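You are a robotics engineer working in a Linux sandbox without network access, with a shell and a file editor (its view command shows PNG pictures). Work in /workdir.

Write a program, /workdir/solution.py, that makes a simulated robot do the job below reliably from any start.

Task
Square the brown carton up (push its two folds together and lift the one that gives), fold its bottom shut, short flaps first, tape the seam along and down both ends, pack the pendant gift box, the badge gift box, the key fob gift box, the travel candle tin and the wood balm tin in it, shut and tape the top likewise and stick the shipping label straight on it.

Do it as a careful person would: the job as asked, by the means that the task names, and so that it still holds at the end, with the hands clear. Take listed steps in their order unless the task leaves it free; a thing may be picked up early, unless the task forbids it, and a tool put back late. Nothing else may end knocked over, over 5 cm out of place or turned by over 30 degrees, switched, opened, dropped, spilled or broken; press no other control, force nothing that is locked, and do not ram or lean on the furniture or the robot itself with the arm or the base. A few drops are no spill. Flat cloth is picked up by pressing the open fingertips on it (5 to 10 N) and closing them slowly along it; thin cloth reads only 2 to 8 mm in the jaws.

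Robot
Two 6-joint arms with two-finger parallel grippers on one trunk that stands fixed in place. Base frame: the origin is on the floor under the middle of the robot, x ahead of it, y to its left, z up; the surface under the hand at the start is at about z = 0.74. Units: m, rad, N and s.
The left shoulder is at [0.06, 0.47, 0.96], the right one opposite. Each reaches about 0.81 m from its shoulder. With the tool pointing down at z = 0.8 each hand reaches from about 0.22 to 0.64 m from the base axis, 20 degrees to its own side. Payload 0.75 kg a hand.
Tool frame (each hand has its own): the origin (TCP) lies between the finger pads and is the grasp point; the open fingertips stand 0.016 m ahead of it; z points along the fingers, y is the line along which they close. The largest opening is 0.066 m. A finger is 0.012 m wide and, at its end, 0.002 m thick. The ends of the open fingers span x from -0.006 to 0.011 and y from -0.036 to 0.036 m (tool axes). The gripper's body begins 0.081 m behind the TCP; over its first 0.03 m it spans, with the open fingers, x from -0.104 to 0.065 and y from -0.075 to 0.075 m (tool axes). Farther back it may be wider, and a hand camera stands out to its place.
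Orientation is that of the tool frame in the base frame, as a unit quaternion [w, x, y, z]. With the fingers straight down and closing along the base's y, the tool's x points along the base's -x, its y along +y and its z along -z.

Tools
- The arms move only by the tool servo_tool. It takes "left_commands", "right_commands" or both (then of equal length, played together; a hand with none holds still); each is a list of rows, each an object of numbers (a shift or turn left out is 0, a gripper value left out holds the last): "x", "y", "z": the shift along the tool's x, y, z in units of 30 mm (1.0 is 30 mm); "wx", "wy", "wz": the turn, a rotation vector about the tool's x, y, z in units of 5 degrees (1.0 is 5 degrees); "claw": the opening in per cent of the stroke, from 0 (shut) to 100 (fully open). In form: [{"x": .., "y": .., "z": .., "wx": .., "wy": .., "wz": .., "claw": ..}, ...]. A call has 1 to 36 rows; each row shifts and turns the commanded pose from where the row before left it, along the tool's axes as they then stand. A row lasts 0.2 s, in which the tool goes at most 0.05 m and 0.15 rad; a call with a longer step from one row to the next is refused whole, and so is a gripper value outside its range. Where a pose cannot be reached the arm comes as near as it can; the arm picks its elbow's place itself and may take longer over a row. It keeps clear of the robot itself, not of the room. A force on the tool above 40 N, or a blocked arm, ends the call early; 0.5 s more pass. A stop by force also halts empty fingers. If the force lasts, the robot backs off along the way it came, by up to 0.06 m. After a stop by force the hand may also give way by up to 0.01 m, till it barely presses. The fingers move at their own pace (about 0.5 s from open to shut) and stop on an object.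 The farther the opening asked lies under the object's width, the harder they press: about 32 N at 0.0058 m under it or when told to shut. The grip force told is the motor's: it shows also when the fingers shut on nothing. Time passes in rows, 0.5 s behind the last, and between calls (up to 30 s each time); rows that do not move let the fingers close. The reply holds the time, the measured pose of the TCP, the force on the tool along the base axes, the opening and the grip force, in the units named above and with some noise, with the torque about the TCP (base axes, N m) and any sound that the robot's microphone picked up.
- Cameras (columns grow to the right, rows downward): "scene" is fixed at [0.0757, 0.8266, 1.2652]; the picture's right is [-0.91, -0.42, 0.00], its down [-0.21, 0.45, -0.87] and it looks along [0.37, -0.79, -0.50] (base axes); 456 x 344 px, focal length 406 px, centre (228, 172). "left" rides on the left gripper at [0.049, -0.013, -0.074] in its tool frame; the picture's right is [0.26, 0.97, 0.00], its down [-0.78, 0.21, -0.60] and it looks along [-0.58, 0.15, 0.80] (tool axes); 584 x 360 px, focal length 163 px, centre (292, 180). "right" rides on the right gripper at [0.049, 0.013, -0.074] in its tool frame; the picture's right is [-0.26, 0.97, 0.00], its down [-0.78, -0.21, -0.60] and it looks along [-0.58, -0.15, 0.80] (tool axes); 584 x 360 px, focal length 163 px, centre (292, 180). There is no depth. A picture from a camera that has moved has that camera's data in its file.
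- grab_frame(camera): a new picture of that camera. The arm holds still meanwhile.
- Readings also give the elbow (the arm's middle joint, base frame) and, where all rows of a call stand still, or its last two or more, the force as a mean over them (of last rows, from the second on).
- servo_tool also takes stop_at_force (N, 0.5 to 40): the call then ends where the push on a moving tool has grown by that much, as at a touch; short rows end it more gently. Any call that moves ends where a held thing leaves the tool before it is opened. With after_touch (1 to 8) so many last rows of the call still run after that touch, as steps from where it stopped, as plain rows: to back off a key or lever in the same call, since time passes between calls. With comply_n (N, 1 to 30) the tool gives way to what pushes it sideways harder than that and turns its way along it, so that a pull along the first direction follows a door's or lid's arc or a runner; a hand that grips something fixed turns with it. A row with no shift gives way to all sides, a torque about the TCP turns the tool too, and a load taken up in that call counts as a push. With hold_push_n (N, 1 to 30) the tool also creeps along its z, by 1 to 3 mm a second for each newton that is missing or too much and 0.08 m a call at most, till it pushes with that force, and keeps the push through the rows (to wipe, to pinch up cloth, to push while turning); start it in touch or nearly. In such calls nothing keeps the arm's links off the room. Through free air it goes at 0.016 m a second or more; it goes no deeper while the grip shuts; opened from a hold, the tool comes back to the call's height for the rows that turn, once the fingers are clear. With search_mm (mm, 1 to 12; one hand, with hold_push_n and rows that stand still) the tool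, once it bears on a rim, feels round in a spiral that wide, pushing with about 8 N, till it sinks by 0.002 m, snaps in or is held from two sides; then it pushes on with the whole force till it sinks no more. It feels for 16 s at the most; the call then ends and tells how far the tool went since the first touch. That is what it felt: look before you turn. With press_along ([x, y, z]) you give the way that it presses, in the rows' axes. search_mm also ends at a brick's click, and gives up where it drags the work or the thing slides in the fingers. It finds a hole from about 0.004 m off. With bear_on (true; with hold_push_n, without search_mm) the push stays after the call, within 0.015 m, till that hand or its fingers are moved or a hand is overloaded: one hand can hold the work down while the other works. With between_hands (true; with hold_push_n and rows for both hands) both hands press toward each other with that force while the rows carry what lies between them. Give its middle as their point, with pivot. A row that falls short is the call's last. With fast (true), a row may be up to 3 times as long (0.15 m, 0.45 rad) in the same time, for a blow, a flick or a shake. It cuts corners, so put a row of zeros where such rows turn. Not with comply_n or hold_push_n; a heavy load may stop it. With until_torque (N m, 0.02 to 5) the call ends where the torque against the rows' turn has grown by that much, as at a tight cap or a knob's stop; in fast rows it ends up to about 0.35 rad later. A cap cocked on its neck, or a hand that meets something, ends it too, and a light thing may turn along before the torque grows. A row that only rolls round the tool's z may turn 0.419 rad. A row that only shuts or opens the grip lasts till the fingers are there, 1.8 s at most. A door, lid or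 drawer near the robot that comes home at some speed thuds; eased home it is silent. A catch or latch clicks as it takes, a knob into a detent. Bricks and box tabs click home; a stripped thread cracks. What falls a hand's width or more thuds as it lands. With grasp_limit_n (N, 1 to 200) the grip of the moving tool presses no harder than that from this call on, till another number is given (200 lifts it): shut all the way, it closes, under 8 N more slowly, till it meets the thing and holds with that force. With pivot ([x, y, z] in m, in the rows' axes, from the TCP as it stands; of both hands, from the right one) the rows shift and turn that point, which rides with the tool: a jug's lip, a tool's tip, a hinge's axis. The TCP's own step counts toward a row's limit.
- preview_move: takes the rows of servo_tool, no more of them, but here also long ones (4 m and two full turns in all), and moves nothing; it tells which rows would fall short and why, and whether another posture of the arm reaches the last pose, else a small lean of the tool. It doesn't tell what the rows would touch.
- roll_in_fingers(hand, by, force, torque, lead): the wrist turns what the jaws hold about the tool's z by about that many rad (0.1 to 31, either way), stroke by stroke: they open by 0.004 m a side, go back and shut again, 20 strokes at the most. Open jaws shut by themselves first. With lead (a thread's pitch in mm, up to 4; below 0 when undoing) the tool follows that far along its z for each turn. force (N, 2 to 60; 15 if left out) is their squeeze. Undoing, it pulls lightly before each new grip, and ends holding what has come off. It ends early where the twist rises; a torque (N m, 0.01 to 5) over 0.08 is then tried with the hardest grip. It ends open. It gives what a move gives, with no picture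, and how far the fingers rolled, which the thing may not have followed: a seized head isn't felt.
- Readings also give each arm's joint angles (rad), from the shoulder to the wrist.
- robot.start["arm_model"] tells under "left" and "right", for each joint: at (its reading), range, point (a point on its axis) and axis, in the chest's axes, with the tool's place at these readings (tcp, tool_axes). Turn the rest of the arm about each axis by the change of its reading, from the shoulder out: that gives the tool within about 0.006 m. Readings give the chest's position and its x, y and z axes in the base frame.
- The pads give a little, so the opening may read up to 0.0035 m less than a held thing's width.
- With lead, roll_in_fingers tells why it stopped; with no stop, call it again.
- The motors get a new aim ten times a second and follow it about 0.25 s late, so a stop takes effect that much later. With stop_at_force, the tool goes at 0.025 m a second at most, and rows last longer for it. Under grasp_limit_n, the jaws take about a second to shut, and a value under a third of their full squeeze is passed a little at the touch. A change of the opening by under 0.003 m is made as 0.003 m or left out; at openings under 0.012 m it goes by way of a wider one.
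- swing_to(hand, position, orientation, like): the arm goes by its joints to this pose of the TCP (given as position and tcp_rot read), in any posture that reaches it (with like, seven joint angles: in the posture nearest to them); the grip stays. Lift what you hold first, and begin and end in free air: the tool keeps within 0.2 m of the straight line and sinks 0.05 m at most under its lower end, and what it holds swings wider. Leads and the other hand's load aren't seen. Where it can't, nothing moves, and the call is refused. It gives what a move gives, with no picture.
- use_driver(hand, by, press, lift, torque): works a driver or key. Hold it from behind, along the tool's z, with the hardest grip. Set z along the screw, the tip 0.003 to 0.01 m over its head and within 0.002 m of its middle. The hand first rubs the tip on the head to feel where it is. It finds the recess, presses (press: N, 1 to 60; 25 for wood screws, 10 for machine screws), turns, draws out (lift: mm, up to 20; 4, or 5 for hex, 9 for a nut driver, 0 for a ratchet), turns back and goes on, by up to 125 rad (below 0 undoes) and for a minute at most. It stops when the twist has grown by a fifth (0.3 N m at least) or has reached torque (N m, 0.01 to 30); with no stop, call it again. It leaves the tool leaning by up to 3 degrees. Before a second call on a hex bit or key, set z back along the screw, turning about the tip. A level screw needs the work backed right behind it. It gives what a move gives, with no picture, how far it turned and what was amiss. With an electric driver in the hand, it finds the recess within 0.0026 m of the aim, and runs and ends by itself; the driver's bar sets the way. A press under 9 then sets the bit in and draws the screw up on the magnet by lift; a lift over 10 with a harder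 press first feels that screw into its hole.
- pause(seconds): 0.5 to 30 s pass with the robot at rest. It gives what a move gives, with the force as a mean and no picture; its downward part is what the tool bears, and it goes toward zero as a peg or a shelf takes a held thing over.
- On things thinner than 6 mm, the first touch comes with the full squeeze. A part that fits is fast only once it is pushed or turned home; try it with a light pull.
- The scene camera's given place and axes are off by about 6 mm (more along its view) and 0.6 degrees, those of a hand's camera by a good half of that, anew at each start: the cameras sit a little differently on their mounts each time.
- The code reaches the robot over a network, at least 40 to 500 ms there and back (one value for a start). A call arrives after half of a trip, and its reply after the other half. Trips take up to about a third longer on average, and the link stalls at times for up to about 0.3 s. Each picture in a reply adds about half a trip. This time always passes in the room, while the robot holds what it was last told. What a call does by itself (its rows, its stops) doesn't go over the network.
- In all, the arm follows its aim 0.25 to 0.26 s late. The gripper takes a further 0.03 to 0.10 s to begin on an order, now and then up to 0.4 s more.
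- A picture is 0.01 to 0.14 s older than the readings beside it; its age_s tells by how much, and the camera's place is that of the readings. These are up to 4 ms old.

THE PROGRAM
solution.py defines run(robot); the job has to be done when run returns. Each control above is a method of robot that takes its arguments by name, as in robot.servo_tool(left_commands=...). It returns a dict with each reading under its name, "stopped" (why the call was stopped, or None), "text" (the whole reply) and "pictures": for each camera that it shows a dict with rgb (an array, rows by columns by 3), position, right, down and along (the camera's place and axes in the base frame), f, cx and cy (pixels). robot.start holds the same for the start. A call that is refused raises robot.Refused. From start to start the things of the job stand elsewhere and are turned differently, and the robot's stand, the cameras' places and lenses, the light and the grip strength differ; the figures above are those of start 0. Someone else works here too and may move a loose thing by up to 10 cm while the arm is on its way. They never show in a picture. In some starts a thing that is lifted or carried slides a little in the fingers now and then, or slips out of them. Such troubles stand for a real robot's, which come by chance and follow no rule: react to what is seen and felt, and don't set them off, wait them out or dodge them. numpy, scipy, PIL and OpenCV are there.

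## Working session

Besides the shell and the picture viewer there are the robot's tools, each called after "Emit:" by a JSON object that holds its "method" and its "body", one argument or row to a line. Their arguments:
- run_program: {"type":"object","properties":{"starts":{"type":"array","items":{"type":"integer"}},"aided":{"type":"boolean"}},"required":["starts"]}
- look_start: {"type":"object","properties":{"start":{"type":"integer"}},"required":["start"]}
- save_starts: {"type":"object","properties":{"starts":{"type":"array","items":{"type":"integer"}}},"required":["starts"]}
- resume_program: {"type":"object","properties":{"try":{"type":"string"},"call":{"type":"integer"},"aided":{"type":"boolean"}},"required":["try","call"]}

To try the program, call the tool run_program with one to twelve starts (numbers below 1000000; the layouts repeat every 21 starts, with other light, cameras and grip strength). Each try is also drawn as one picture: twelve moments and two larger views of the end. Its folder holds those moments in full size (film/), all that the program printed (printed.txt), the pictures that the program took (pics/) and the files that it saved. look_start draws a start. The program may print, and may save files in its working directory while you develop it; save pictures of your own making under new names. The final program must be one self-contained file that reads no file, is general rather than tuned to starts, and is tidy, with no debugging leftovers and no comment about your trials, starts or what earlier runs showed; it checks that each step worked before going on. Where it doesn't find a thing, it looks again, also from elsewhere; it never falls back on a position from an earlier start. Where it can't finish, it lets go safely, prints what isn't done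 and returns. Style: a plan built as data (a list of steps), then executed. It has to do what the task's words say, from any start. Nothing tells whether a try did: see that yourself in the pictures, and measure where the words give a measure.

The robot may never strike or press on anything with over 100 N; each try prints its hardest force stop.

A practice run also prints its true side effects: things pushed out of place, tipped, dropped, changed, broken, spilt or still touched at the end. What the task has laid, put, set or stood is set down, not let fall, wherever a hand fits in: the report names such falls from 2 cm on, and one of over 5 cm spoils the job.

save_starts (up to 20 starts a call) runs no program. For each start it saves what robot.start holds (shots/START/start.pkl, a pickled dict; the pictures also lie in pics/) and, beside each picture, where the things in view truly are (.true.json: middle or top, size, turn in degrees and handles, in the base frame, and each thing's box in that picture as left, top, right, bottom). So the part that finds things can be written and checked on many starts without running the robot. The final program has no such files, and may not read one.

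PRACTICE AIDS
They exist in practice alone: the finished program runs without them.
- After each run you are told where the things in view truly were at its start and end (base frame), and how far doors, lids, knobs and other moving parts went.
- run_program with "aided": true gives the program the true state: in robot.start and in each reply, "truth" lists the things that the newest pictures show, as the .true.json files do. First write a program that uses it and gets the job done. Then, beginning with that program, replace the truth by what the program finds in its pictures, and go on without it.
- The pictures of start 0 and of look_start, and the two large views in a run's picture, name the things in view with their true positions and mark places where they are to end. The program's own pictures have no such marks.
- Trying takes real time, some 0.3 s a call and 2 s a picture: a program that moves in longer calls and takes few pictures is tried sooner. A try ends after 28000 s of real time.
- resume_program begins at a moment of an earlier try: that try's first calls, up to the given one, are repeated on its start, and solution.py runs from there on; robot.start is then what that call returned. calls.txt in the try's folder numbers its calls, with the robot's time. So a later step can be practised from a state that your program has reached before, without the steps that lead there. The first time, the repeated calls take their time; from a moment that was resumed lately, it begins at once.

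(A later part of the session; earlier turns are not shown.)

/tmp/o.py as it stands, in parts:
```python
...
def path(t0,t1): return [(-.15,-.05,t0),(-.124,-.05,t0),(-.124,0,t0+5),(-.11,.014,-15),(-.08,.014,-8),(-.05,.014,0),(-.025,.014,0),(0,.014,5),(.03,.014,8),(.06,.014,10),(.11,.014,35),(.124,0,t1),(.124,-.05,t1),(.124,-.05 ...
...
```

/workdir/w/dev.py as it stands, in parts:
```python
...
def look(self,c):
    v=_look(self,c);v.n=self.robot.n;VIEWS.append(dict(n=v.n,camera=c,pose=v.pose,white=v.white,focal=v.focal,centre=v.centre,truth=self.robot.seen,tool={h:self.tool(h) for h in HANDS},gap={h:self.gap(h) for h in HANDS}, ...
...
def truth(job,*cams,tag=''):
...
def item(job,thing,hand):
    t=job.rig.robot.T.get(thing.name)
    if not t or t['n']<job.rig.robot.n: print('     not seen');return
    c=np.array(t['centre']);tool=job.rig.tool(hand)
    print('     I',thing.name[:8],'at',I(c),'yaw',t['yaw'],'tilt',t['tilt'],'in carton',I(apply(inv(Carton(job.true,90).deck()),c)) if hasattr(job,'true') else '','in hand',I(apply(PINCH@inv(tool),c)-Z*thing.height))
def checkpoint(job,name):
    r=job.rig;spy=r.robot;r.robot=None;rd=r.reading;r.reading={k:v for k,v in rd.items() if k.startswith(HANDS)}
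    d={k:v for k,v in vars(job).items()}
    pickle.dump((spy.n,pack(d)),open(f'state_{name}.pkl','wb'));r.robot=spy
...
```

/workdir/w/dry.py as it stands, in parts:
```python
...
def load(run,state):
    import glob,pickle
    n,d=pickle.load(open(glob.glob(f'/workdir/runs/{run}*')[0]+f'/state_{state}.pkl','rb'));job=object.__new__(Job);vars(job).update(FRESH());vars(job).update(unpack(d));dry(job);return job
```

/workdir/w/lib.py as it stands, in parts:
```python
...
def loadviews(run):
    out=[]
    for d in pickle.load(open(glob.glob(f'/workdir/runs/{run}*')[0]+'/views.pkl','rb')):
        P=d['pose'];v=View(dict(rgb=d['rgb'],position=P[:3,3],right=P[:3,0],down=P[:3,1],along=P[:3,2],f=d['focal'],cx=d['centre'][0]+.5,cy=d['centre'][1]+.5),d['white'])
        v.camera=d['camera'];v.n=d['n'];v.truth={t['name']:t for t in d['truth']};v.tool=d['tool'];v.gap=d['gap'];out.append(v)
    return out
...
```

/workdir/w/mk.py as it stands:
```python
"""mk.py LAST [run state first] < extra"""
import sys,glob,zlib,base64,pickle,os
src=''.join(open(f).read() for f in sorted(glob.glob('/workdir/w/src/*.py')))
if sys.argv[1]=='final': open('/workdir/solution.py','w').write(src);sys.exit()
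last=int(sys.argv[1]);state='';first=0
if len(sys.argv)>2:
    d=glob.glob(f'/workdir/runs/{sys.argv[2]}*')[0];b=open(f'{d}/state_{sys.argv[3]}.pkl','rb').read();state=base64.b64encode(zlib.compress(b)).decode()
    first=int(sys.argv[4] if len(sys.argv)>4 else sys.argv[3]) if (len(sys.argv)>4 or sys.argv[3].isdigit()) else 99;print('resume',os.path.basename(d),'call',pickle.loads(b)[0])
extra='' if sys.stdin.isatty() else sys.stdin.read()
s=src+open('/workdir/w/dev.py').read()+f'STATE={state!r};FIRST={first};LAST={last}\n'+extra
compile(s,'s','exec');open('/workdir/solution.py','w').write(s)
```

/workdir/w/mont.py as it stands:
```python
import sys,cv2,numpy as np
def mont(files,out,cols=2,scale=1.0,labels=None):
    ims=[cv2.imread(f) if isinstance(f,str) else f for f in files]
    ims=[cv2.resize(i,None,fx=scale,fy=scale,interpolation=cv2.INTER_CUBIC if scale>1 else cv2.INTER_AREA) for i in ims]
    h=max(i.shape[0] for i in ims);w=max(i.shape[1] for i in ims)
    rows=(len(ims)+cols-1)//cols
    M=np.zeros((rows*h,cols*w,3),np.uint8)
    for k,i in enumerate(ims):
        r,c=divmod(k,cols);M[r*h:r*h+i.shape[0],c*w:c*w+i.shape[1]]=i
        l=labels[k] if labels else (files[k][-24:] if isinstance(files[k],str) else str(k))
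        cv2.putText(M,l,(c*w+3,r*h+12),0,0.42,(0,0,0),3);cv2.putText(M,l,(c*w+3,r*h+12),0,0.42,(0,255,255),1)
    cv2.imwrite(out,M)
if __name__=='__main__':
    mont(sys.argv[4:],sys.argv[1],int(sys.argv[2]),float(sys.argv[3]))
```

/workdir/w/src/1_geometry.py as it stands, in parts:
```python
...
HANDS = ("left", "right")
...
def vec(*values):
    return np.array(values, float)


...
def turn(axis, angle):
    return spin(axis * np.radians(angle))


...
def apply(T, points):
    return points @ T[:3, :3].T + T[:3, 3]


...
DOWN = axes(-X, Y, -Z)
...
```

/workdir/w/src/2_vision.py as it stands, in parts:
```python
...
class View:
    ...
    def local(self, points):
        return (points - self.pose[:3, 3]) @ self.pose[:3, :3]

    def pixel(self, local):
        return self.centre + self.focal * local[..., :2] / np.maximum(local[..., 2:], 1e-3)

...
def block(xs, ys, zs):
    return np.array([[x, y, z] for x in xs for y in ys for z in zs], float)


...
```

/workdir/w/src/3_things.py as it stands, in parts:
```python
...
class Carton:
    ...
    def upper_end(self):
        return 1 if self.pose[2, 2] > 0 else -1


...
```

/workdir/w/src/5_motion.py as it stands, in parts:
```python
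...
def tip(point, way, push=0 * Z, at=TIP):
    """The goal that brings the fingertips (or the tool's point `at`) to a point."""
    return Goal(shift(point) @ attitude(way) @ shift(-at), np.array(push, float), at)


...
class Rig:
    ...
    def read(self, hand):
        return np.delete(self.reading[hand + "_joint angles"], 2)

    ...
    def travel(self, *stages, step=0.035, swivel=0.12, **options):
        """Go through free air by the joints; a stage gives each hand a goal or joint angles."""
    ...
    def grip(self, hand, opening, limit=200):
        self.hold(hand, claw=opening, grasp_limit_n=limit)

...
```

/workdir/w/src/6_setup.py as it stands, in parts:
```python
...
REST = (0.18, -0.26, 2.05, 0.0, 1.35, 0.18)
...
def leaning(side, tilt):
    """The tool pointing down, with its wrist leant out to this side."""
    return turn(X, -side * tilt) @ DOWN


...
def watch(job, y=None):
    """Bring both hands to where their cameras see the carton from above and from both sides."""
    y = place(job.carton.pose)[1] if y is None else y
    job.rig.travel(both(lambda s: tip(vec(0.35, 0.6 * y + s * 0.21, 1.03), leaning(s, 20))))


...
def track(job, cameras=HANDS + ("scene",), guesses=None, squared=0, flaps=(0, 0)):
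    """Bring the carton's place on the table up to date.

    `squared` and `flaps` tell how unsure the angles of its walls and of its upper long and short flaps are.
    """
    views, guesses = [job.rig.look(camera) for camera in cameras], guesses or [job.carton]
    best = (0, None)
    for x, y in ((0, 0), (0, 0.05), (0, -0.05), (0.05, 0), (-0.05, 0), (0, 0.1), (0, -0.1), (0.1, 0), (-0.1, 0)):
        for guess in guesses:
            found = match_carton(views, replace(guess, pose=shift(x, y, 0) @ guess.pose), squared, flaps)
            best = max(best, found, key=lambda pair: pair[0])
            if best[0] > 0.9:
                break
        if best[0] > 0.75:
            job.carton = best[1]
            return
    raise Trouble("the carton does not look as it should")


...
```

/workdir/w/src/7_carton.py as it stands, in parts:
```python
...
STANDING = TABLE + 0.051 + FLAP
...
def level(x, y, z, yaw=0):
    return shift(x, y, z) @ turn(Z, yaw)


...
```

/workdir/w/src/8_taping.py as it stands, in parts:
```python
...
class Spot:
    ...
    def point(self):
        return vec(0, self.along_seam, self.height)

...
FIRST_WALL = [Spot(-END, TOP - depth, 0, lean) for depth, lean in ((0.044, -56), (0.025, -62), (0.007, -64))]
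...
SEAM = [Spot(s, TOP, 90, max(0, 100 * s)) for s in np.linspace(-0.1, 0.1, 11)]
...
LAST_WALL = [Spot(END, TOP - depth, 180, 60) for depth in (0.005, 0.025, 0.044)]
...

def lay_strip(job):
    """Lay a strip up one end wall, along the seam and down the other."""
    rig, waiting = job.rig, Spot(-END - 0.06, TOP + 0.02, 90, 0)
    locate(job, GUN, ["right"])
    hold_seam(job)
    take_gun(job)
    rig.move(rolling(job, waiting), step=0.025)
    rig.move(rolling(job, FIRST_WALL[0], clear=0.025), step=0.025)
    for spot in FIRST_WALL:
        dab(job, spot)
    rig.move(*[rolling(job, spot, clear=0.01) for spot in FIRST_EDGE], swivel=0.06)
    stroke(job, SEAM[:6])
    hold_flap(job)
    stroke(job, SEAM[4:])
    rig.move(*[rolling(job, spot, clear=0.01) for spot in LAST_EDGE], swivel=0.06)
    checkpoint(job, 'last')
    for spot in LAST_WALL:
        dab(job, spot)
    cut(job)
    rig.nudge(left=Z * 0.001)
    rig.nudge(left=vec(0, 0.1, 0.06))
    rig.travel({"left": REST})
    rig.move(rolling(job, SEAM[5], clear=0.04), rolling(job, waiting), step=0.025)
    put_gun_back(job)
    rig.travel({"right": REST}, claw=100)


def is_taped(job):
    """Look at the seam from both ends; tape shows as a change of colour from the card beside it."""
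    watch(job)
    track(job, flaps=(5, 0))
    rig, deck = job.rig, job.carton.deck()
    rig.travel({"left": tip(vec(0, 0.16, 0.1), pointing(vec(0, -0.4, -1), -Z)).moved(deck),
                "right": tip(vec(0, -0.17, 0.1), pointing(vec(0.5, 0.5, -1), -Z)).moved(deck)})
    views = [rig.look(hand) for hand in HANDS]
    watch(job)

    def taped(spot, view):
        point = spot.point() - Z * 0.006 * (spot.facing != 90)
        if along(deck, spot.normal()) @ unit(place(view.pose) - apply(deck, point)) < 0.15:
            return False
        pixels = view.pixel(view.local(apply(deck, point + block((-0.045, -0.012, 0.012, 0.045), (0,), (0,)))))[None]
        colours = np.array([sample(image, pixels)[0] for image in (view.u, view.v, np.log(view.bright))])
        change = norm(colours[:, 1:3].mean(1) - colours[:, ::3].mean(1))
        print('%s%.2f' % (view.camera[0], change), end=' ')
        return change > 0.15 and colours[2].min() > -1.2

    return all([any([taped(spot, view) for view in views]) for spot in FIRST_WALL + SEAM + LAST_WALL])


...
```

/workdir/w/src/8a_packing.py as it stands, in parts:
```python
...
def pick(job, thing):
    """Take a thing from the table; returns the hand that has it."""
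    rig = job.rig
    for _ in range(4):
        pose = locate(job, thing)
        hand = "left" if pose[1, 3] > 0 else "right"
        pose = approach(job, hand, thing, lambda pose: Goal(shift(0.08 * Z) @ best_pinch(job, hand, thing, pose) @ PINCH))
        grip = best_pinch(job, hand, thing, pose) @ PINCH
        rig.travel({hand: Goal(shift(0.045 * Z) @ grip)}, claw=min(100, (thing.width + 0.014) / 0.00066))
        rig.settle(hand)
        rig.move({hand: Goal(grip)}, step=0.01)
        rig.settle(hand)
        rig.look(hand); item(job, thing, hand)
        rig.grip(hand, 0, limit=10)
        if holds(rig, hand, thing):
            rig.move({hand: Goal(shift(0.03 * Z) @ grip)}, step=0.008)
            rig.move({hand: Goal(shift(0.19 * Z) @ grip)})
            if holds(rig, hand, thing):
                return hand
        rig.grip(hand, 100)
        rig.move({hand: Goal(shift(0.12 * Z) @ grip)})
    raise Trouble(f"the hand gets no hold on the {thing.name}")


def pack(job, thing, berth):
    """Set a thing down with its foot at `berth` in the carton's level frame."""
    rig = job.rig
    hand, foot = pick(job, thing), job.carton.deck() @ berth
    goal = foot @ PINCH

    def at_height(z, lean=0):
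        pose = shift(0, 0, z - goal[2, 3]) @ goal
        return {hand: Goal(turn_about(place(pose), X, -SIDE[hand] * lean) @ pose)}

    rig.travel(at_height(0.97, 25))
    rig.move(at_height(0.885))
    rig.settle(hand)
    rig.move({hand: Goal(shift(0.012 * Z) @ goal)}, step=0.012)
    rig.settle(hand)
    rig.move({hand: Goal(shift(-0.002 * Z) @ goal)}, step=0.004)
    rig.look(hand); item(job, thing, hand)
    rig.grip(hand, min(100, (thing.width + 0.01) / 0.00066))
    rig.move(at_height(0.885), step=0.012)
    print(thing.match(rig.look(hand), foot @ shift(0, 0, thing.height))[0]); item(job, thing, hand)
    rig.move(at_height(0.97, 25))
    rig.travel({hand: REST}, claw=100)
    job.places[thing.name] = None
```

Emit:
{"method": "resume_program", "body": {
  "try": "082_start4",
  "call": 102,
  "aided": true
}}

```text
start 4: the program ran to its end; ended at 373 s after 152 calls; force stops 1, the hardest at 40 N; side effects: none; picture: runs/083_start4/film.png
truly, at the start (base frame, m): brown carton middle [0.425, 0.105, 0.742], turned -90.0 degrees; pendant gift box middle [0.31, 0.295, 0.753], turned -86.0 degrees; brown carton inside top [0.38, 0.105, 0.818], turned -90.0 degrees; badge gift box middle [0.315, 0.39, 0.756], turned -96.0 degrees; key fob gift box middle [0.395, 0.3, 0.751], turned -93.0 degrees; travel candle tin middle [0.405, 0.4, 0.759], turned -90.0 degrees; wood balm tin middle [0.435, -0.39, 0.752], turned -90.0 degrees; shipping label middle [0.54, 0.34, 0.815], turned -90.0 degrees; brown carton back bottom flap middle [0.336, -0.045, 0.751], turned to 0.0 degrees (shut 90.0, open 0.0); brown carton front bottom flap middle [0.336, 0.105, 0.742], turned to 0.0 degrees (shut 90.0, open 0.0); brown carton back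 wall middle [0.425, -0.045, 0.751], turned to 178.0 degrees (shut 90.0, open 0.0); brown carton left bottom flap middle [0.34, 0.14, 0.748], turned to 0.0 degrees (shut 90.0, open 0.0); brown carton left wall middle [0.425, 0.14, 0.748], turned to 2.0 degrees (shut 90.0, open 0.0); label feeder middle [0.566, 0.34, 0.777], turned -90.0 degrees; brown carton back top flap middle [0.514, -0.045, 0.751], turned to 0.0 degrees (shut 90.0, open 0.0); brown carton front top flap middle [0.514, 0.105, 0.742], turned to 0.0 degrees (shut 90.0, open 0.0)
truly, at the end (base frame, m): brown carton middle [0.37, -0.134, 0.866], turned -43.0 degrees; pendant gift box middle [0.31, 0.295, 0.753], turned -86.0 degrees; brown carton inside top [0.422, -0.078, 0.911], turned -43.0 degrees; badge gift box middle [0.315, 0.39, 0.756], turned -96.0 degrees; key fob gift box middle [0.395, 0.3, 0.751], turned -93.0 degrees; travel candle tin middle [0.405, 0.4, 0.759], turned -90.0 degrees; wood balm tin middle [0.435, -0.39, 0.752], turned -90.0 degrees; shipping label middle [0.54, 0.34, 0.815], turned -90.0 degrees; brown carton front bottom flap middle [0.396, -0.106, 0.917], turned to 90.4 degrees (shut 90.0, open 0.0); brown carton right bottom flap middle [0.48, -0.13, 0.908], turned to 97.4 degrees (shut 90.0, open 0.0); brown carton left bottom flap middle [0.37, -0.031, 0.908], turned to 97.5 degrees (shut 90.0, open 0.0); brown carton left wall middle [0.343, -0.003, 0.866], turned to 87.4 degrees (shut 90.0, open 0.0); brown carton right wall middle [0.506, -0.157, 0.866], turned to 87.4 degrees (shut 90.0, open 0.0); brown carton back bottom flap middle [0.453, -0.054, 0.917], turned to 90.5 degrees (shut 90.0, open 0.0); brown carton back wall middle [0.48, -0.026, 0.866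], turned to 92.6 degrees (shut 90.0, open 0.0); brown carton front top flap middle [0.37, -0.134, 0.778], turned to 0.5 degrees (shut 90.0, open 0.0)
truly, parts that move: brown carton back bottom flap turns from 90 (shut) to 0 (open) degrees: 0 at the start, 0 to 90.5 on the way, 90.5 at the end; brown carton front bottom flap turns from 90 (shut) to 0 (open) degrees: 0 at the start, 0 to 90.5 on the way, 90.4 at the end; brown carton back wall turns from 90 (shut) to 0 (open) degrees: 178 at the start, 45 to 178 on the way, 92.6 at the end; brown carton left bottom flap turns from 90 (shut) to 0 (open) degrees: 0 at the start, 0 to 172 on the way, 97.5 at the end; brown carton left wall turns from 90 (shut) to 0 (open) degrees: 2 at the start, 2 to 135 on the way, 87.4 at the end; brown carton back top flap turns from 90 (shut) to 0 (open) degrees: 0 at the start, -3.3 to 1.2 on the way, 1.2 at the end; brown carton front top flap turns from 90 (shut) to 0 (open) degrees: 0 at the start, 0 to 5.1 on the way, 0.5 at the end; brown carton left top flap turns from 90 (shut) to 0 (open) degrees: 0 at the start, 0 to 0 on the way, -0 at the end
   G 141 f9 at 4,-128,-53 e-t -10,6,3 t-55 l-0 y-0 miss -2,-2,-6 F -1,-8,-4 g21.8
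   G 152 f3 at 5,-129,-31 e-t -8,5,3 t-60 l-0 y-0 miss 0,-4,-3 F 6,-10,-8 g21.8
   G 163 f3 at 6,-128,-14 e-t -11,4,0 t-62 l1 y1 miss -1,-4,-7 F 5,-9,-8 g21.8
    # 165 STOP stopped in row 5 (right hand): the force on the tool passed its limit at 40 N (the readings are from after the stop); the commanded pose is now the measured one
   G 176  at 3,-98,13 e-t -8,2,-2 t1 l0 y1 miss -2,-2,-2 F 2,-0,6 g21.8
   G 178  at 1,0,13 e-t -8,-0,-2 t1 l0 y1 miss -1,-6,-3 F 6,-2,4 g21.8
   G 191  at 1,-17,13 e-t -7,1,-0 t0 l0 y1 miss -0,-2,-1 F -2,-1,5 g21.8
   G 193  at -2,96,13 e-t -5,3,0 t11 l-0 y-3 miss 1,-7,-1 F -4,-2,0 g21.8
   G 207 f5 at -2,127,-7 e-t -9,3,2 t58 l-0 y-1 miss -3,-2,-0 F 7,11,-5 g21.8
   G 218 f3 at -2,127,-27 e-t -7,6,-1 t58 l-0 y-1 miss -2,1,-3 F 2,6,-5 g22.0
   G 229 f3 at -3,127,-48 e-t -7,6,-1 t57 l0 y-1 miss -2,1,-5 F 2,6,-6 g22.0
      match [90, 98, 90, 98] 659 0.94
r0.26 r0.26 r0.29 l0.15 r0.26 l0.12 r0.34 l0.27 r0.44 l0.41 r0.15 l0.45 r0.08 l0.62 r0.11 l0.80 r0.28 l0.92 r0.51 l0.31 r0.53 l1.23 r0.53 l1.74 r0.52 l0.48 l0.46 l0.43 FAILED at call 253 Trouble dev ['tape:1370']
   >> 254  c [424.5 -80.  866.1] yaw 45.9 est-true [-5.8  4.2 -0.1] 1.2 sq 87.8 wall 87.4 lb 98 bb 90 fb 90 rb 97
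```

```bash
cd /workdir; cat > /tmp/e.py <<'E'
exec(open('/workdir/w/lib.py').read())
V=loadviews('083');print([(v.n,v.camera[0]) for v in V][-8:])
V=[v for v in V if v.camera!='scene'][-4:]
D=level(.4245-.006,-.08+.001,STANDING,46.5)
ims=[]
for v in V:
    im=v.rgb[...,::-1].copy()
    for s in FIRST_WALL+SEAM+LAST_WALL:
        for p in v.pixel(v.local(apply(D,s.point()+block((-0.045,-0.012,0.012,0.045),(0,),(0,))))): cv2.circle(im,tuple(np.clip(p,-9,999).astype(int).tolist()),1,(255,0,0))
    ims.append(im[::-1,::-1].copy())
mont(ims,'/workdir/w/a.png',2,1.1,[f'{v.n} {v.camera}' for v in V])
E
python3 /tmp/e.py
```

```text
[(238, 'r'), (241, 'r'), (247, 'l'), (248, 'r'), (249, 's'), (251, 'l'), (252, 'r'), (254, 's')]
```

View /workdir/w/a.png

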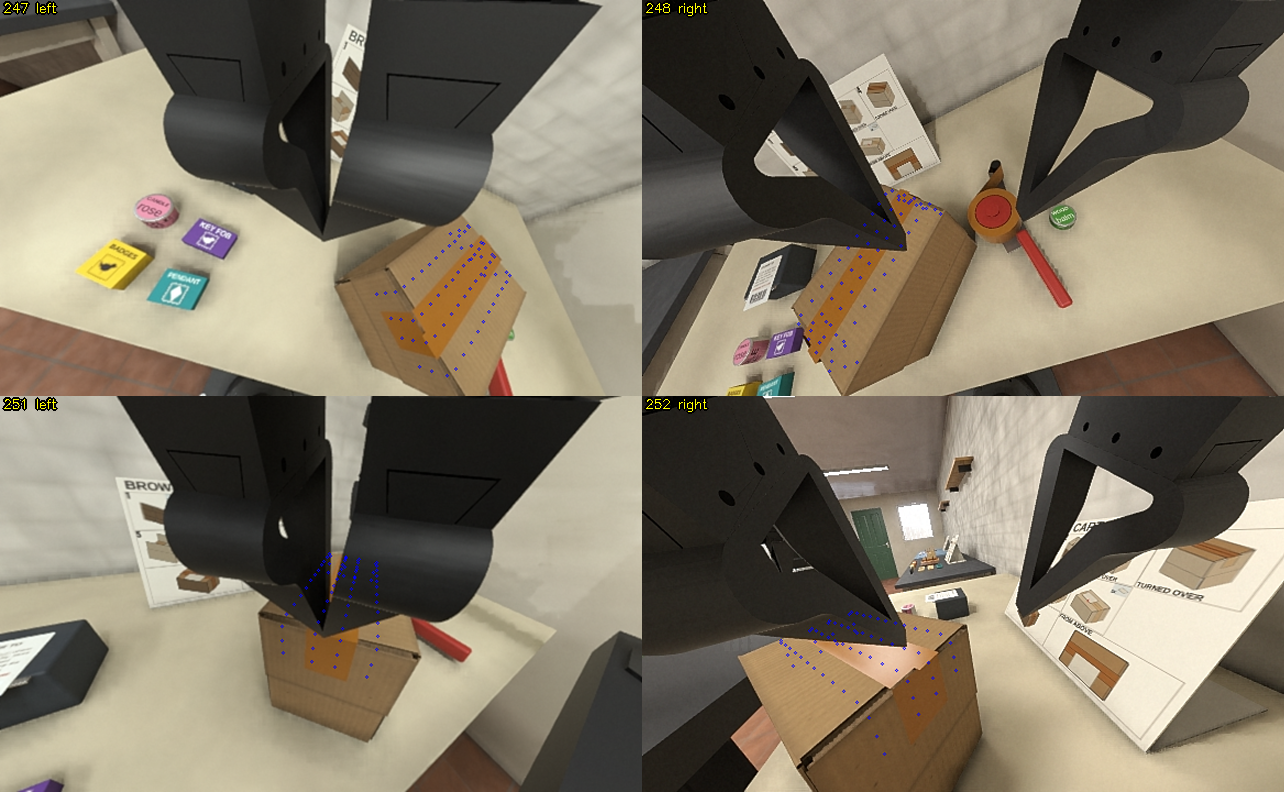

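```bash
cd /workdir; cat > /tmp/e.py <<'E'
exec(open('/workdir/w/lib.py').read())
V=loadviews('083');v=[v for v in V if v.n==252][0]
im=v.rgb[::-1,::-1,::-1][100:340,320:584]
cv2.imwrite('/workdir/w/a.png',cv2.resize(im,None,fx=3.5,fy=3.5,interpolation=cv2.INTER_CUBIC))
E
python3 /tmp/e.py; grep -l -i "goal" shots/*/pics/*.true.json | head -3; python3 - <<'E'
import json,glob
for f in sorted(glob.glob('/workdir/shots/4/pics/*.true.json')):
    d=json.load(open(f));print({k:v for k,v in d.items() if k!='things'})
    for t in d['things']:
        if any('goal' in k for k in t) or 'goal' in t['name']: print(t)
E
```

```text
{'time_s': 0.0}
{'time_s': 0.0}
{'time_s': 0.0}
```

View /workdir/w/a.png

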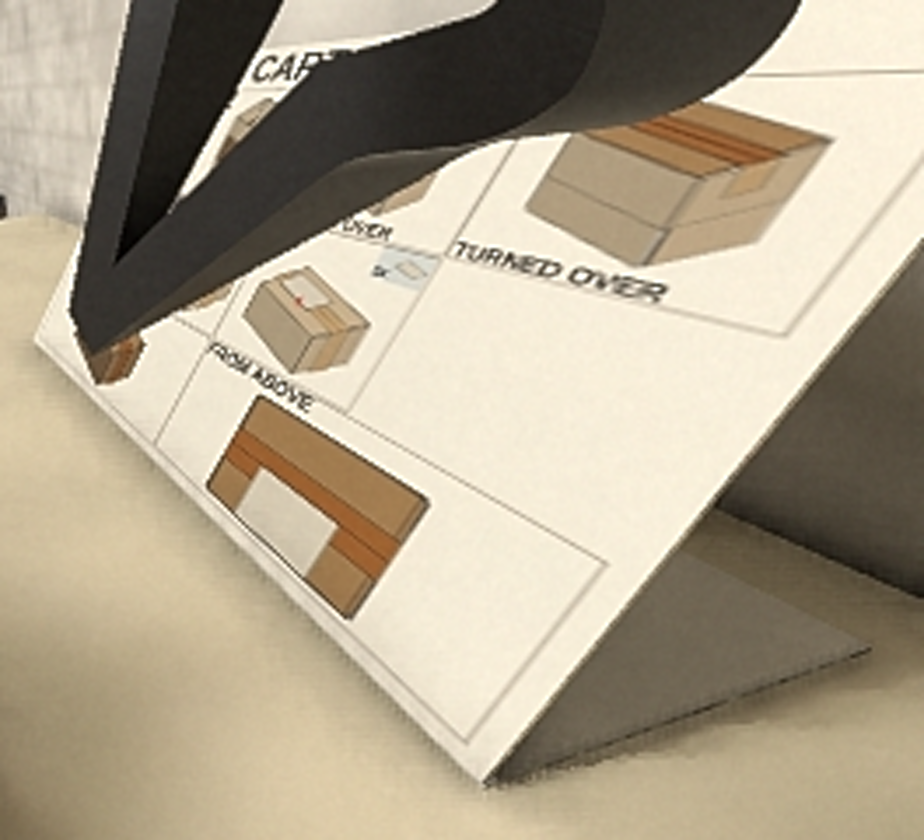

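```bash
cd /workdir; cat > /tmp/e.py <<'E'
exec(open('/workdir/w/lib.py').read())
im=cv2.imread('/workdir/w/a.png')
H=cv2.getPerspectiveTransform(np.float32([(260,395),(431,500),(351,621),(206,485)]),np.float32([(-113.5,-78.5),(113.5,-78.5),(113.5,78.5),(-113.5,78.5)]))
print(cv2.perspectiveTransform(np.float32([[(260,465),(336,523),(303,575),(233,510)]]),H))
o=cv2.warpPerspective(im,np.array([[3,0,400],[0,3,290],[0,0,1.]])@H,(800,580),flags=cv2.INTER_CUBIC)
cv2.imwrite('/workdir/w/a.png',o)
E
python3 /tmp/e.py
```

```text
[[[-59.81   3.94]
  [ 52.84   3.07]
  [ 53.09  77.61]
  [-59.22  78.15]]]
```

View /workdir/w/a.png

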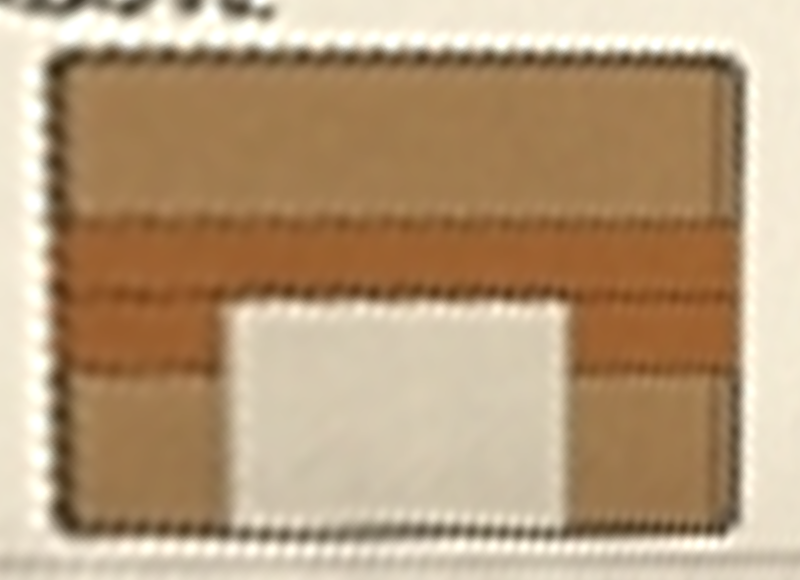

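```bash
cd /workdir; python3 - <<'E'
import sys;sys.path.insert(0,'/workdir/w');from rep import *
rep('6_','''            job.carton = best[1]
            return
''','''            job.carton = best[1]
            return views
''','''    """Bring the carton's place on the table up to date.
''','''    """Bring the carton's place on the table up to date; returns the pictures that were taken for it.
''','''1.03), leaning(s, 20))))''','''1.03), leaning(s, 20))), claw=100)''')
rep('8_','''    track(job, flaps=(5, 0))
    rig, deck''','''    views = track(job, HANDS, flaps=(5, 0))
    rig, deck''','''    views = [rig.look(hand) for hand in HANDS]
    watch(job)''','''    views += [rig.look(hand) for hand in HANDS]
    watch(job)''','''        print('%s%.2f' % (view.camera[0], change), end=' ')
''','''        print('%s%.2f' % (view.camera[0], change) if colours[2].min() > -1.2 else '-', end=' ')
''','''    return all([any([taped(spot, view) for view in views]) for spot in FIRST_WALL + SEAM + LAST_WALL])''','''    return all([any([taped(spot, view) for view in views] + [print('|', end='')]) for spot in FIRST_WALL + SEAM + LAST_WALL])''','''        lay_strip(job)
''','''        lay_strip(job); checkpoint(job, 'taped%d' % job.carton.upper_end())
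''')
rep('8a',"    rig.look(hand); item(job, thing, hand)\n    rig.grip(hand, min","    rig.grip(hand, min","        rig.look(hand); item(job, thing, hand)\n","")
E
python3 w/mk.py 18 082 6 </dev/null
```

```text
resume 082_start4 call 102
```

Emit:
{"method": "resume_program", "body": {
  "try": "082_start4",
  "call": 102,
  "aided": true
}}

```text
start 4: the program ran to its end; ended at 867 s after 472 calls; force stops 2, the hardest at 40 N; side effects: none; picture: runs/084_start4/film.png
truly, at the start (base frame, m): brown carton middle [0.425, 0.105, 0.742], turned -90.0 degrees; pendant gift box middle [0.31, 0.295, 0.753], turned -86.0 degrees; brown carton inside top [0.38, 0.105, 0.818], turned -90.0 degrees; badge gift box middle [0.315, 0.39, 0.756], turned -96.0 degrees; key fob gift box middle [0.395, 0.3, 0.751], turned -93.0 degrees; travel candle tin middle [0.405, 0.4, 0.759], turned -90.0 degrees; wood balm tin middle [0.435, -0.39, 0.752], turned -90.0 degrees; shipping label middle [0.54, 0.34, 0.815], turned -90.0 degrees; brown carton back bottom flap middle [0.336, -0.045, 0.751], turned to 0.0 degrees (shut 90.0, open 0.0); brown carton front bottom flap middle [0.336, 0.105, 0.742], turned to 0.0 degrees (shut 90.0, open 0.0); brown carton back wall middle [0.425, -0.045, 0.751], turned to 178.0 degrees (shut 90.0, open 0.0); brown carton left bottom flap middle [0.34, 0.14, 0.748], turned to 0.0 degrees (shut 90.0, open 0.0); brown carton left wall middle [0.425, 0.14, 0.748], turned to 2.0 degrees (shut 90.0, open 0.0); label feeder middle [0.566, 0.34, 0.777], turned -90.0 degrees; brown carton back top flap middle [0.514, -0.045, 0.751], turned to 0.0 degrees (shut 90.0, open 0.0); brown carton front top flap middle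 [0.514, 0.105, 0.742], turned to 0.0 degrees (shut 90.0, open 0.0)
truly, at the end (base frame, m): brown carton middle [0.473, -0.021, 0.792], turned -43.0 degrees; shipping label middle [0.543, 0.335, 0.815], turned -87.0 degrees; brown carton back top flap middle [0.4, -0.11, 0.843], turned to 90.4 degrees (shut 90.0, open 0.0); brown carton right top flap middle [0.477, -0.13, 0.834], turned to 97.4 degrees (shut 90.0, open 0.0); brown carton back wall middle [0.374, -0.138, 0.792], turned to 92.5 degrees (shut 90.0, open 0.0); brown carton left top flap middle [0.37, -0.028, 0.834], turned to 97.1 degrees (shut 90.0, open 0.0); red tape gun middle [0.45, -0.285, 0.769], turned 5.0 degrees; brown carton left wall middle [0.341, -0.003, 0.792], turned to 87.5 degrees (shut 90.0, open 0.0); brown carton front top flap middle [0.447, -0.049, 0.843], turned to 90.5 degrees (shut 90.0, open 0.0); brown carton right wall middle [0.506, -0.155, 0.792], turned to 87.5 degrees (shut 90.0, open 0.0); label feeder middle [0.569, 0.337, 0.777], turned -87.0 degrees; brown carton front bottom flap middle [0.447, -0.049, 0.742], turned to 90.1 degrees (shut 90.0, open 0.0)
truly, parts that move: brown carton back bottom flap turns from 90 (shut) to 0 (open) degrees: 0 at the start, 0 to 90.5 on the way, 90 at the end; brown carton front bottom flap turns from 90 (shut) to 0 (open) degrees: 0 at the start, 0 to 90.5 on the way, 90.1 at the end; brown carton back wall turns from 90 (shut) to 0 (open) degrees: 178 at the start, 92.5 to 178 on the way, 92.5 at the end; brown carton left bottom flap turns from 90 (shut) to 0 (open) degrees: 0 at the start, 0 to 97.5 on the way, 94 at the end; brown carton left wall turns from 90 (shut) to 0 (open) degrees: 2 at the start, 2 to 87.5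 on the way, 87.5 at the end; brown carton back top flap turns from 90 (shut) to 0 (open) degrees: 0 at the start, -78.7 to 90.5 on the way, 90.4 at the end; brown carton front top flap turns from 90 (shut) to 0 (open) degrees: 0 at the start, -77.3 to 90.5 on the way, 90.5 at the end; brown carton right bottom flap turns from 90 (shut) to 0 (open) degrees: 97.5 at the start, 93.9 to 97.5 on the way, 93.9 at the end
 hand 3,-7,-63
[15] pack the wood balm tin: done, call 414, t 643.7
   >> 414  c [373.2  45.6 792.3] yaw -1.2 est-true [-7.6 -2.7  0.5] -0.6 sq 87.9 wall 87.5 lb 94 bb 90 fb 90 ft -37 bt -38
    # 421 STOP stopped in row 1 (left hand): the held thing left the tool; the commanded pose is now the measured one
      match [-41, 98, -38, 98] 676 0.90
[16] fold the top's short flaps: done, call 434, t 677.0
   >> 434  c [431.6 -76.2 792.3] yaw 45.1 est-true [-6.2  2.9  0.5] -0.3 sq 87.8 wall 87.5 lb 94 bb 90 lt 97 rb 94 ft -37 bt -38 rt 98
   >> 441  c [423.4 -79.3 792.3] yaw 48.2 est-true [ 1.8 -0.8  0.5] -3.3 sq 87.8 wall 87.5 lb 94 fb 90 lt 97 rb 94 ft 39 bt 39 rt 97
      match [49, 98, 47, 98] 604 0.89
[17] fold the top's long flaps: done, call 447, t 696.4
   >> 447  c [423.4 -79.3 792.3] yaw 48.2 est-true [-4.9  4.3  0.5] -0.6 sq 87.7 wall 87.5 lb 94 fb 90 lt 97 rb 94 ft 46 bt 46 rt 97
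   G 475 f3 at 5,-129,-52 e-t -12,6,1 t-56 l1 y3 miss -1,-2,-7 F 5,-8,-7 g21.6
   G 485 f3 at 2,-129,-26 e-t -10,5,-2 t-61 l-0 y2 miss -1,-3,-3 F 5,-8,-7 g21.6
   G 492 f1 at 4,-129,-14 e-t -10,4,-1 t-63 l1 y2 miss 1,-3,-8 F 9,-13,-9 g21.6
    # 494 STOP stopped in row 4 (right hand): the force on the tool passed its limit at 40 N (the readings are from after the stop); the commanded pose is now the measured one
    # 497 STOP stopped in row 5 (right hand): the force on the tool passed its limit at 40 N (the readings are from after the stop); the commanded pose is now the measured one
   G 506  at 2,-99,12 e-t -8,4,-0 t0 l0 y3 miss -0,0,-3 F 1,-1,5 g21.6
   G 508  at 1,-0,12 e-t -7,1,-0 t1 l0 y1 miss -1,-3,-3 F 8,-1,-0 g21.6
   G 519  at -2,-23,12 e-t -5,4,-1 t0 l-0 y-2 miss -1,-3,-3 F 0,1,5 g21.6
   G 521  at -1,93,13 e-t -4,5,-1 t11 l1 y1 miss -2,-7,-3 F -5,-2,1 g21.6
   G 531 f1 at 5,126,-4 e-t -10,5,-1 t59 l-0 y-0 miss -1,1,-1 F 10,9,-7 g21.6
   G 542 f3 at 3,126,-29 e-t -8,4,1 t59 l-0 y-0 miss -2,-0,-4 F -0,1,-7 g21.8
   G 551 f1 at 4,126,-45 e-t -7,5,-1 t58 l-0 y-0 miss 1,1,-2 F 9,10,-8 g21.8
      match [90, 98, 92, 98] 437 0.94
r0.38 |r0.29 |r0.33 |- r0.62 l0.31 r0.27 |- r0.61 l0.39 r0.30 |- - l0.42 - |- - l0.44 - |l0.60 r0.68 l0.47 - |l0.58 r0.60 l0.49 - |l0.58 r0.59 l0.53 - |l0.59 r0.60 l0.54 - |l0.61 r0.59 l0.56 - |l0.61 r0.59 l0.57 - |l0.62 r0.57 l0.58 - |l0.42 l0.49 |l0.32 l0.44 |l0.30 l0.44 |[18] tape the top: done, call 574, t 866.8
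   >> 574  c [423.5 -79.3 792.2] yaw 48.3 est-true [-5.7  4.1  0.5] -1.0 sq 87.7 wall 87.5 bb 90 fb 90 lt 97 ft 90 bt 90 rt 97
```

```bash
cd /workdir; head -c 5000 runs/084_start4/printed.txt | cut -c1-260; ls runs/084_start4
```

```text
   G 135 f3 at 1,-128,-50 e-t -7,5,-1 t-56 l1 y-0 miss -2,-4,-7 F 9,-13,-6 g21.8
   G 145 f3 at 4,-127,-32 e-t -8,4,-0 t-62 l1 y0 miss -1,-4,-7 F 8,-12,-8 g21.8
   G 152 f1 at 2,-128,-11 e-t -7,4,-1 t-64 l0 y-1 miss -1,-4,-5 F 9,-13,-8 g21.8
   G 159  at 4,-95,13 e-t -8,1,-1 t-1 l0 y1 miss -1,-0,-2 F -1,-0,4 g21.8
   G 161  at 1,-2,12 e-t -5,3,0 t1 l-0 y-1 miss 1,-5,-2 F 8,-1,4 g21.8
   G 173  at -5,-19,13 e-t -2,5,-2 t1 l1 y-4 miss -2,-0,-2 F 1,-2,5 g21.8
   G 175  at -5,97,14 e-t -3,5,-1 t11 l1 y-2 miss -1,-4,-2 F -6,-3,-1 g21.8
   G 188 f5 at -3,127,-8 e-t -7,3,3 t58 l-0 y-1 miss -2,-2,0 F 5,10,-4 g21.8
   G 196 f3 at -2,128,-27 e-t -6,3,0 t58 l-0 y-1 miss -1,0,-1 F 6,10,-6 g21.8
   G 207 f3 at -1,127,-48 e-t -8,5,-0 t58 l0 y-1 miss -1,1,-4 F 6,8,-6 g21.8
      match [92, 98, 90, 98] 310 0.88
r0.35 |r0.31 |r0.31 |- r0.59 l0.38 r0.26 |- - l0.39 r0.36 |- - l0.42 - |- - l0.44 - |- - l0.48 - |- r0.70 l0.51 - |l0.57 r0.58 l0.53 - |l0.56 r0.59 l0.55 - |l0.58 r0.59 l0.57 - |l0.61 r0.59 l0.58 - |l0.61 r0.56 l0.59 - |l0.70 l0.47 |l0.60 l0.45 |l0.55 l0.42 |[
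   >> 230  c [424.1 -80.8 866.3] yaw 46.1 est-true [-5.3  4.6 -0.3] 1.2 sq 87.8 wall 87.5 lb 98 bb 90 fb 90 rb 98
      match [92, 98, 90, 98] 647 0.93
[7] turn the carton straight: done, call 238, t 367.6
   >> 238  c [415.   -4.  866.2] yaw 1.6 est-true [-7.4 -2.3 -0.2] 0.9 sq 87.8 wall 87.5 lb 97 bb 90 fb 90 rb 97
      match [0, 0, 0, 0] 675 0.89
[8] lay it on its side: done, call 252, t 396.0
   >> 252  c [378.1  21.6 818.7] yaw -0.5 est-true [-7.1 -1.1 -0.2] 0.2 sq 87.1 wall 87.5 lb 96 rb 96
      match [0, 0, 0, 0] 512 0.83
[9] stand it on its bottom: done, call 267, t 427.6
   >> 267  c [374.9  46.3 792.1] yaw -0.7 est-true [-7.8 -1.5  0.7] -0.3 sq 87.9 wall 87.5 lb 94
      match [-41, 0, -38, 0] 588 0.78
[10] open the top wide: done, call 278, t 445.6
   >> 278  c [373.3  46.1 792. ] yaw -1.5 est-true [-7.7 -3.1  0.7] -0.2 sq 87.9 wall 87.5 lb 94 ft -37 bt -38
1.0
     I pendant  at 411,43,757 yaw -1.0 tilt 0 in carton 38,-2,-35 in hand 9,2,-122
[11] pack the pendant gift box: done, call 304, t 485.1
   >> 304  c [373.2  45.8 792.1] yaw -1.2 est-true [-7.6 -2.8  0.7] -0.6 sq 87.9 wall 87.5 fb 90 ft -37 bt -38
0.0
     I badge gi at 340,46,760 yaw 179.0 tilt 0 in carton -33,-0,-32 in hand -9,1,-118
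[12] pack the badge gift box: done, call 329, t 525.2
   >> 329  c [372.8  45.2 792.1] yaw -1.2 est-true [-7.2 -2.2  0.7] -0.6 sq 87.9 wall 87.5 bb 90 ft -37 bt -38
0.0
     I key fob  at 347,46,787 yaw 178.0 tilt 0 in carton -26,0,-5 in hand -9,-1,-87
[13] pack the key fob gift box: done, call 356, t 566.1
   >> 356  c [372.8  45.2 792.1] yaw -1.2 est-true [-7.2 -2.2  0.7] -0.6 sq 87.9 wall 87.5 bb 90 ft -37 bt -38
1.4705882352941178
     I travel c at 415,44,789 yaw -137.0 tilt 0 in carton 42,-0,-3 in hand 12,3,-93
[14] pack the travel candle tin: done, call 382, t 601.6
   >> 382  c [373.2  45.8 792.1] yaw -1.2 est-true [-7.6 -2.8  0.7] -0.6 sq 87.9 wall 87.5 fb 90 ft -37 bt -38
0.9285714285714286
     I wood bal at 354,50,810 yaw -72.0 tilt 0 in carton -19,4,18 in hand 3,-7,-63
[15] pack the wood balm tin: done, call 414, t 643.7
   >> 414  c [373.2  45.6 792.3] yaw -1.2 est-true [-7.6 -2.7  0.5] -0.6 sq 87.9 wall 87.5 lb 94 bb 90 fb 90 ft -37 bt -38
    # 421 STOP stopped in row 1 (left hand): the held thing left the tool; the commanded pose is now the measured one
      match [-41, 98, -38, 98] 676 0.90
[16] fold the top's short flaps: done, call 434, t 677.0
   >> 434  c [431.6 -76.2 792.3] yaw 45.1 est-true [-6.2  2.9  0.5] -0.3 sq 87.8 wall 87.5 lb 94 bb 90 lt 97 rb 94 ft -37 bt -38 rt 98
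   >> 441  c [423.4 -79.3 792.3] yaw 48.2 est-true [ 1.8 -0.8  0.5] -3.3 sq 87.8 wall 87.5 lb 94 fb 90 lt 97 rb 94 ft 39 bt 39 rt 97
      match [49, 98, 47, 98] 604 0.89
[17] fold the top's long flaps: done, call 447, t 696.4
   >> 447  c [423.4 -79.3 792.3] yaw 48.2 est-true [-4.9  4.3  0.5] -0.6 sq 87.7 wall 87.5 lb 94 fb 90 lt 97 rb 94 ft 46 bt 46 rt 97
   G 475 f3 at 5,-129,-52 e-t -12,6,1 t-56 l1 y3 miss -1,-2,-7 F 5,-8,-7 g21.6
   G 485 f3 at 2,-129,-26 e-t -10,5,-2 t-61 l-0 y2 miss -1,-3,-3 F 5,-8,-7 g21.6
   G 492 f1 at 4,-129,-14 e-t -10,4,-1 t-63 l1 y2 miss 1,-3,-8 F 9,-13,-9 g21.6
    # 494 STOP stopped in row 4 (right hand): the force on the tool passed its limit at 40 N (the readings are from after the stop); the commanded pose is now the measured one
    # 497 STOP stopped in row 5 (right hand): the force on the tool passed its limit at 40 N (the readings are from after the stop); the commanded pose is now the measured one
   G 506  at 2,-99,12 e-t -8,4,-0 t0 l0 y3 miss -0,0,-3 F 1,-1,5 g21.6
   G 508  at 1,-0,12 e-t -7,1,-0 t1 l0 y1 miss -1,-3,-3 F 8,-1,-0 g21.6
   G 519  at -2,-23,12 e-t -5,4,-1 t0 l-0 y-2 miss -1,-3,-3 F 0,1,5 g21.6
   G 521  at -1,93,13 e-t -4,5,-1 t11 l1 y1 miss -2,-7,-3 F -5,-2,1 g21.6
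   G 531 f1 at 5,126,-4 e-t -10,5,-1 t59 l-0 y-0 miss -1,1,-1 F 10,9,-7 g21.6
   G 542 f3 at 3,126,-
calls.txt
film
film.png
log.pkl
pics
printed.txt
solution.py
state_10.pkl
state_11.pkl
state_12.pkl
state_13.pkl
state_14.pkl
state_15.pkl
state_16.pkl
state_17.pkl
state_18.pkl
state_19.pkl
state_7.pkl
state_8.pkl
state_9.pkl
state_last.pkl
state_taped-1.pkl
state_taped1.pkl
views.pkl
```

View /workdir/runs/084_start4/film.png

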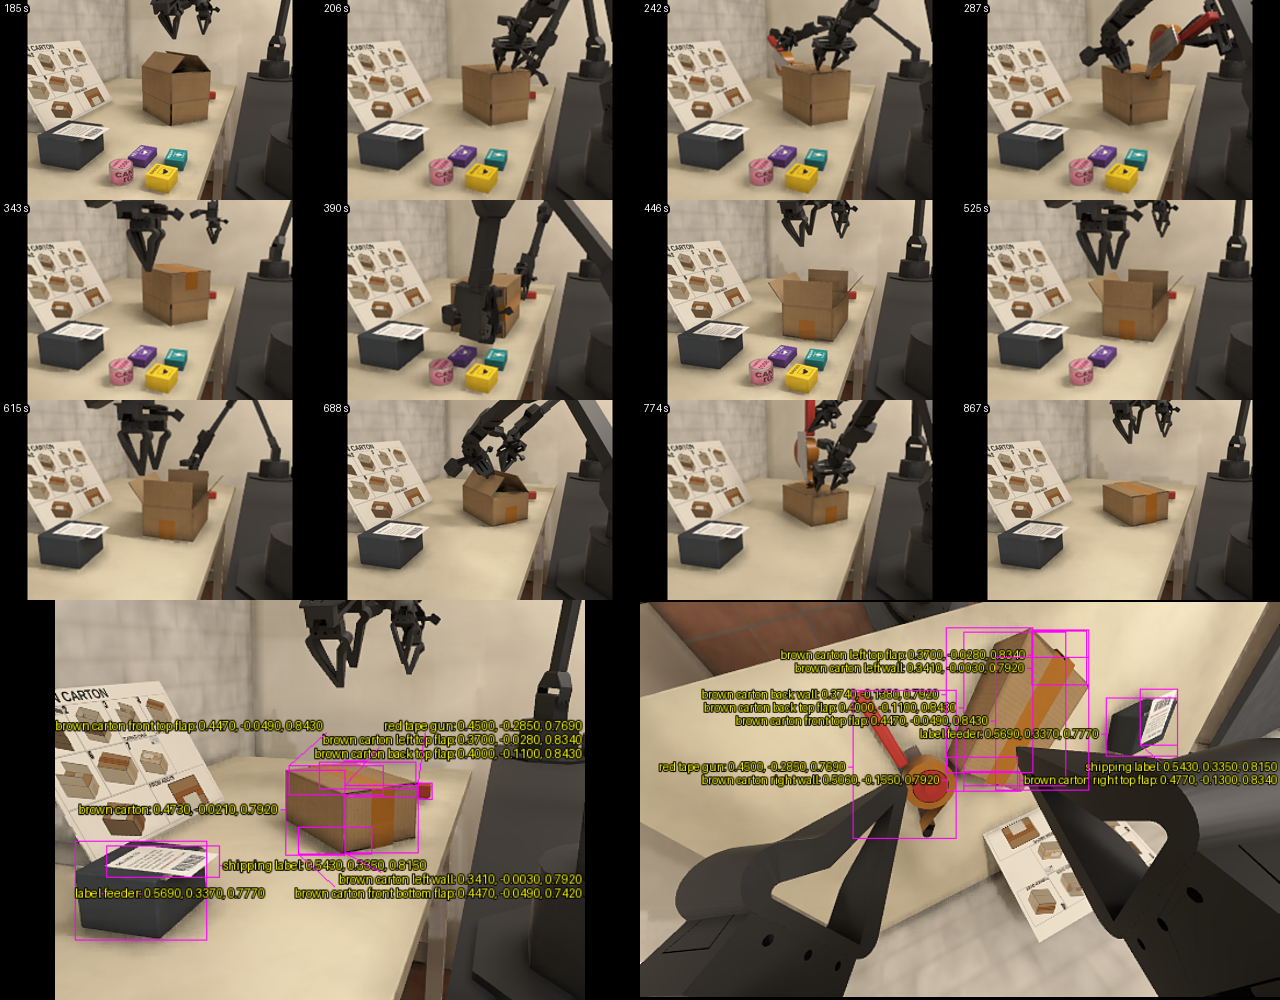

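```bash
cd /workdir; cat > /tmp/e.py <<'E'
exec(open('/workdir/w/lib.py').read())
V=loadviews('084');last=None
for v in V:
    t=v.truth.get('shipping label')
    if t and (t['centre'],t['yaw'])!=last: last=(t['centre'],t['yaw']);print(v.n,v.camera,last)
print([(v.n,v.camera[0]) for v in V if 275<v.n<416])
L=pickle.load(open('runs/084_start4/log.pkl','rb'))
for l in L:
    if 490<l['n']<503 and l['h']=='right': print(l['n'],l['q'],np.array(l['F']),(l['got']-l['q'])*1e3)
E
python3 /tmp/e.py; cat > /tmp/x.py <<'E'
def extra(job):
    rig=job.rig;L=level(.543,.335,.815,-87)
    for way,p in ((DOWN,(.5,.335,.90)),(turn(Z,180)@DOWN,(.46,.335,.90)),(turn(Z,90)@DOWN,(.49,.335,.88)),(turn(Y,-25)@DOWN,(.52,.335,.88))):
        try: rig.travel({'left':tip(vec(*p),way)},claw=100);rig.look('left')
        except Trouble as e: print(e)
    rig.travel({'left':REST});rig.look('left')
E
python3 w/mk.py 18 084 19 </tmp/x.py
```

```text
104 right ([0.54, 0.34, 0.815], -90.0)
265 left ([0.543, 0.335, 0.815], -87.0)
[(276, 'l'), (277, 'r'), (278, 's'), (280, 'l'), (283, 'l'), (302, 'l'), (306, 'l'), (309, 'l'), (327, 'l'), (331, 'l'), (334, 'l'), (354, 'l'), (358, 'l'), (361, 'l'), (380, 'l'), (384, 'l'), (387, 'r'), (390, 'r'), (412, 'r')]
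491 [-0.01  1.02  0.96  1.37  1.35 -0.73] [15.8 -2.2 -9.4] [ -2.83   8.59   3.79  -1.6  -11.77  -8.85]
493 [-0.02  1.04  0.91  1.36  1.36 -0.71] [-11.9   0.8  -2.3] [ 0.57 -9.26 10.56  0.63 -6.07 -4.97]
500 [ 0.47  0.16  1.63  0.57  0.54 -0.73] [ 8.8  3.7 -3.8] [ 0.    1.49 -2.44 -0.12 -0.08  1.65]
501 [ 0.49  0.15  1.65  0.55  0.51 -0.69] [ 8.   2.9 -3.1] [ 0.32  0.9  -3.86 -6.97  0.59  8.73]
resume 084_start4 call 574
```

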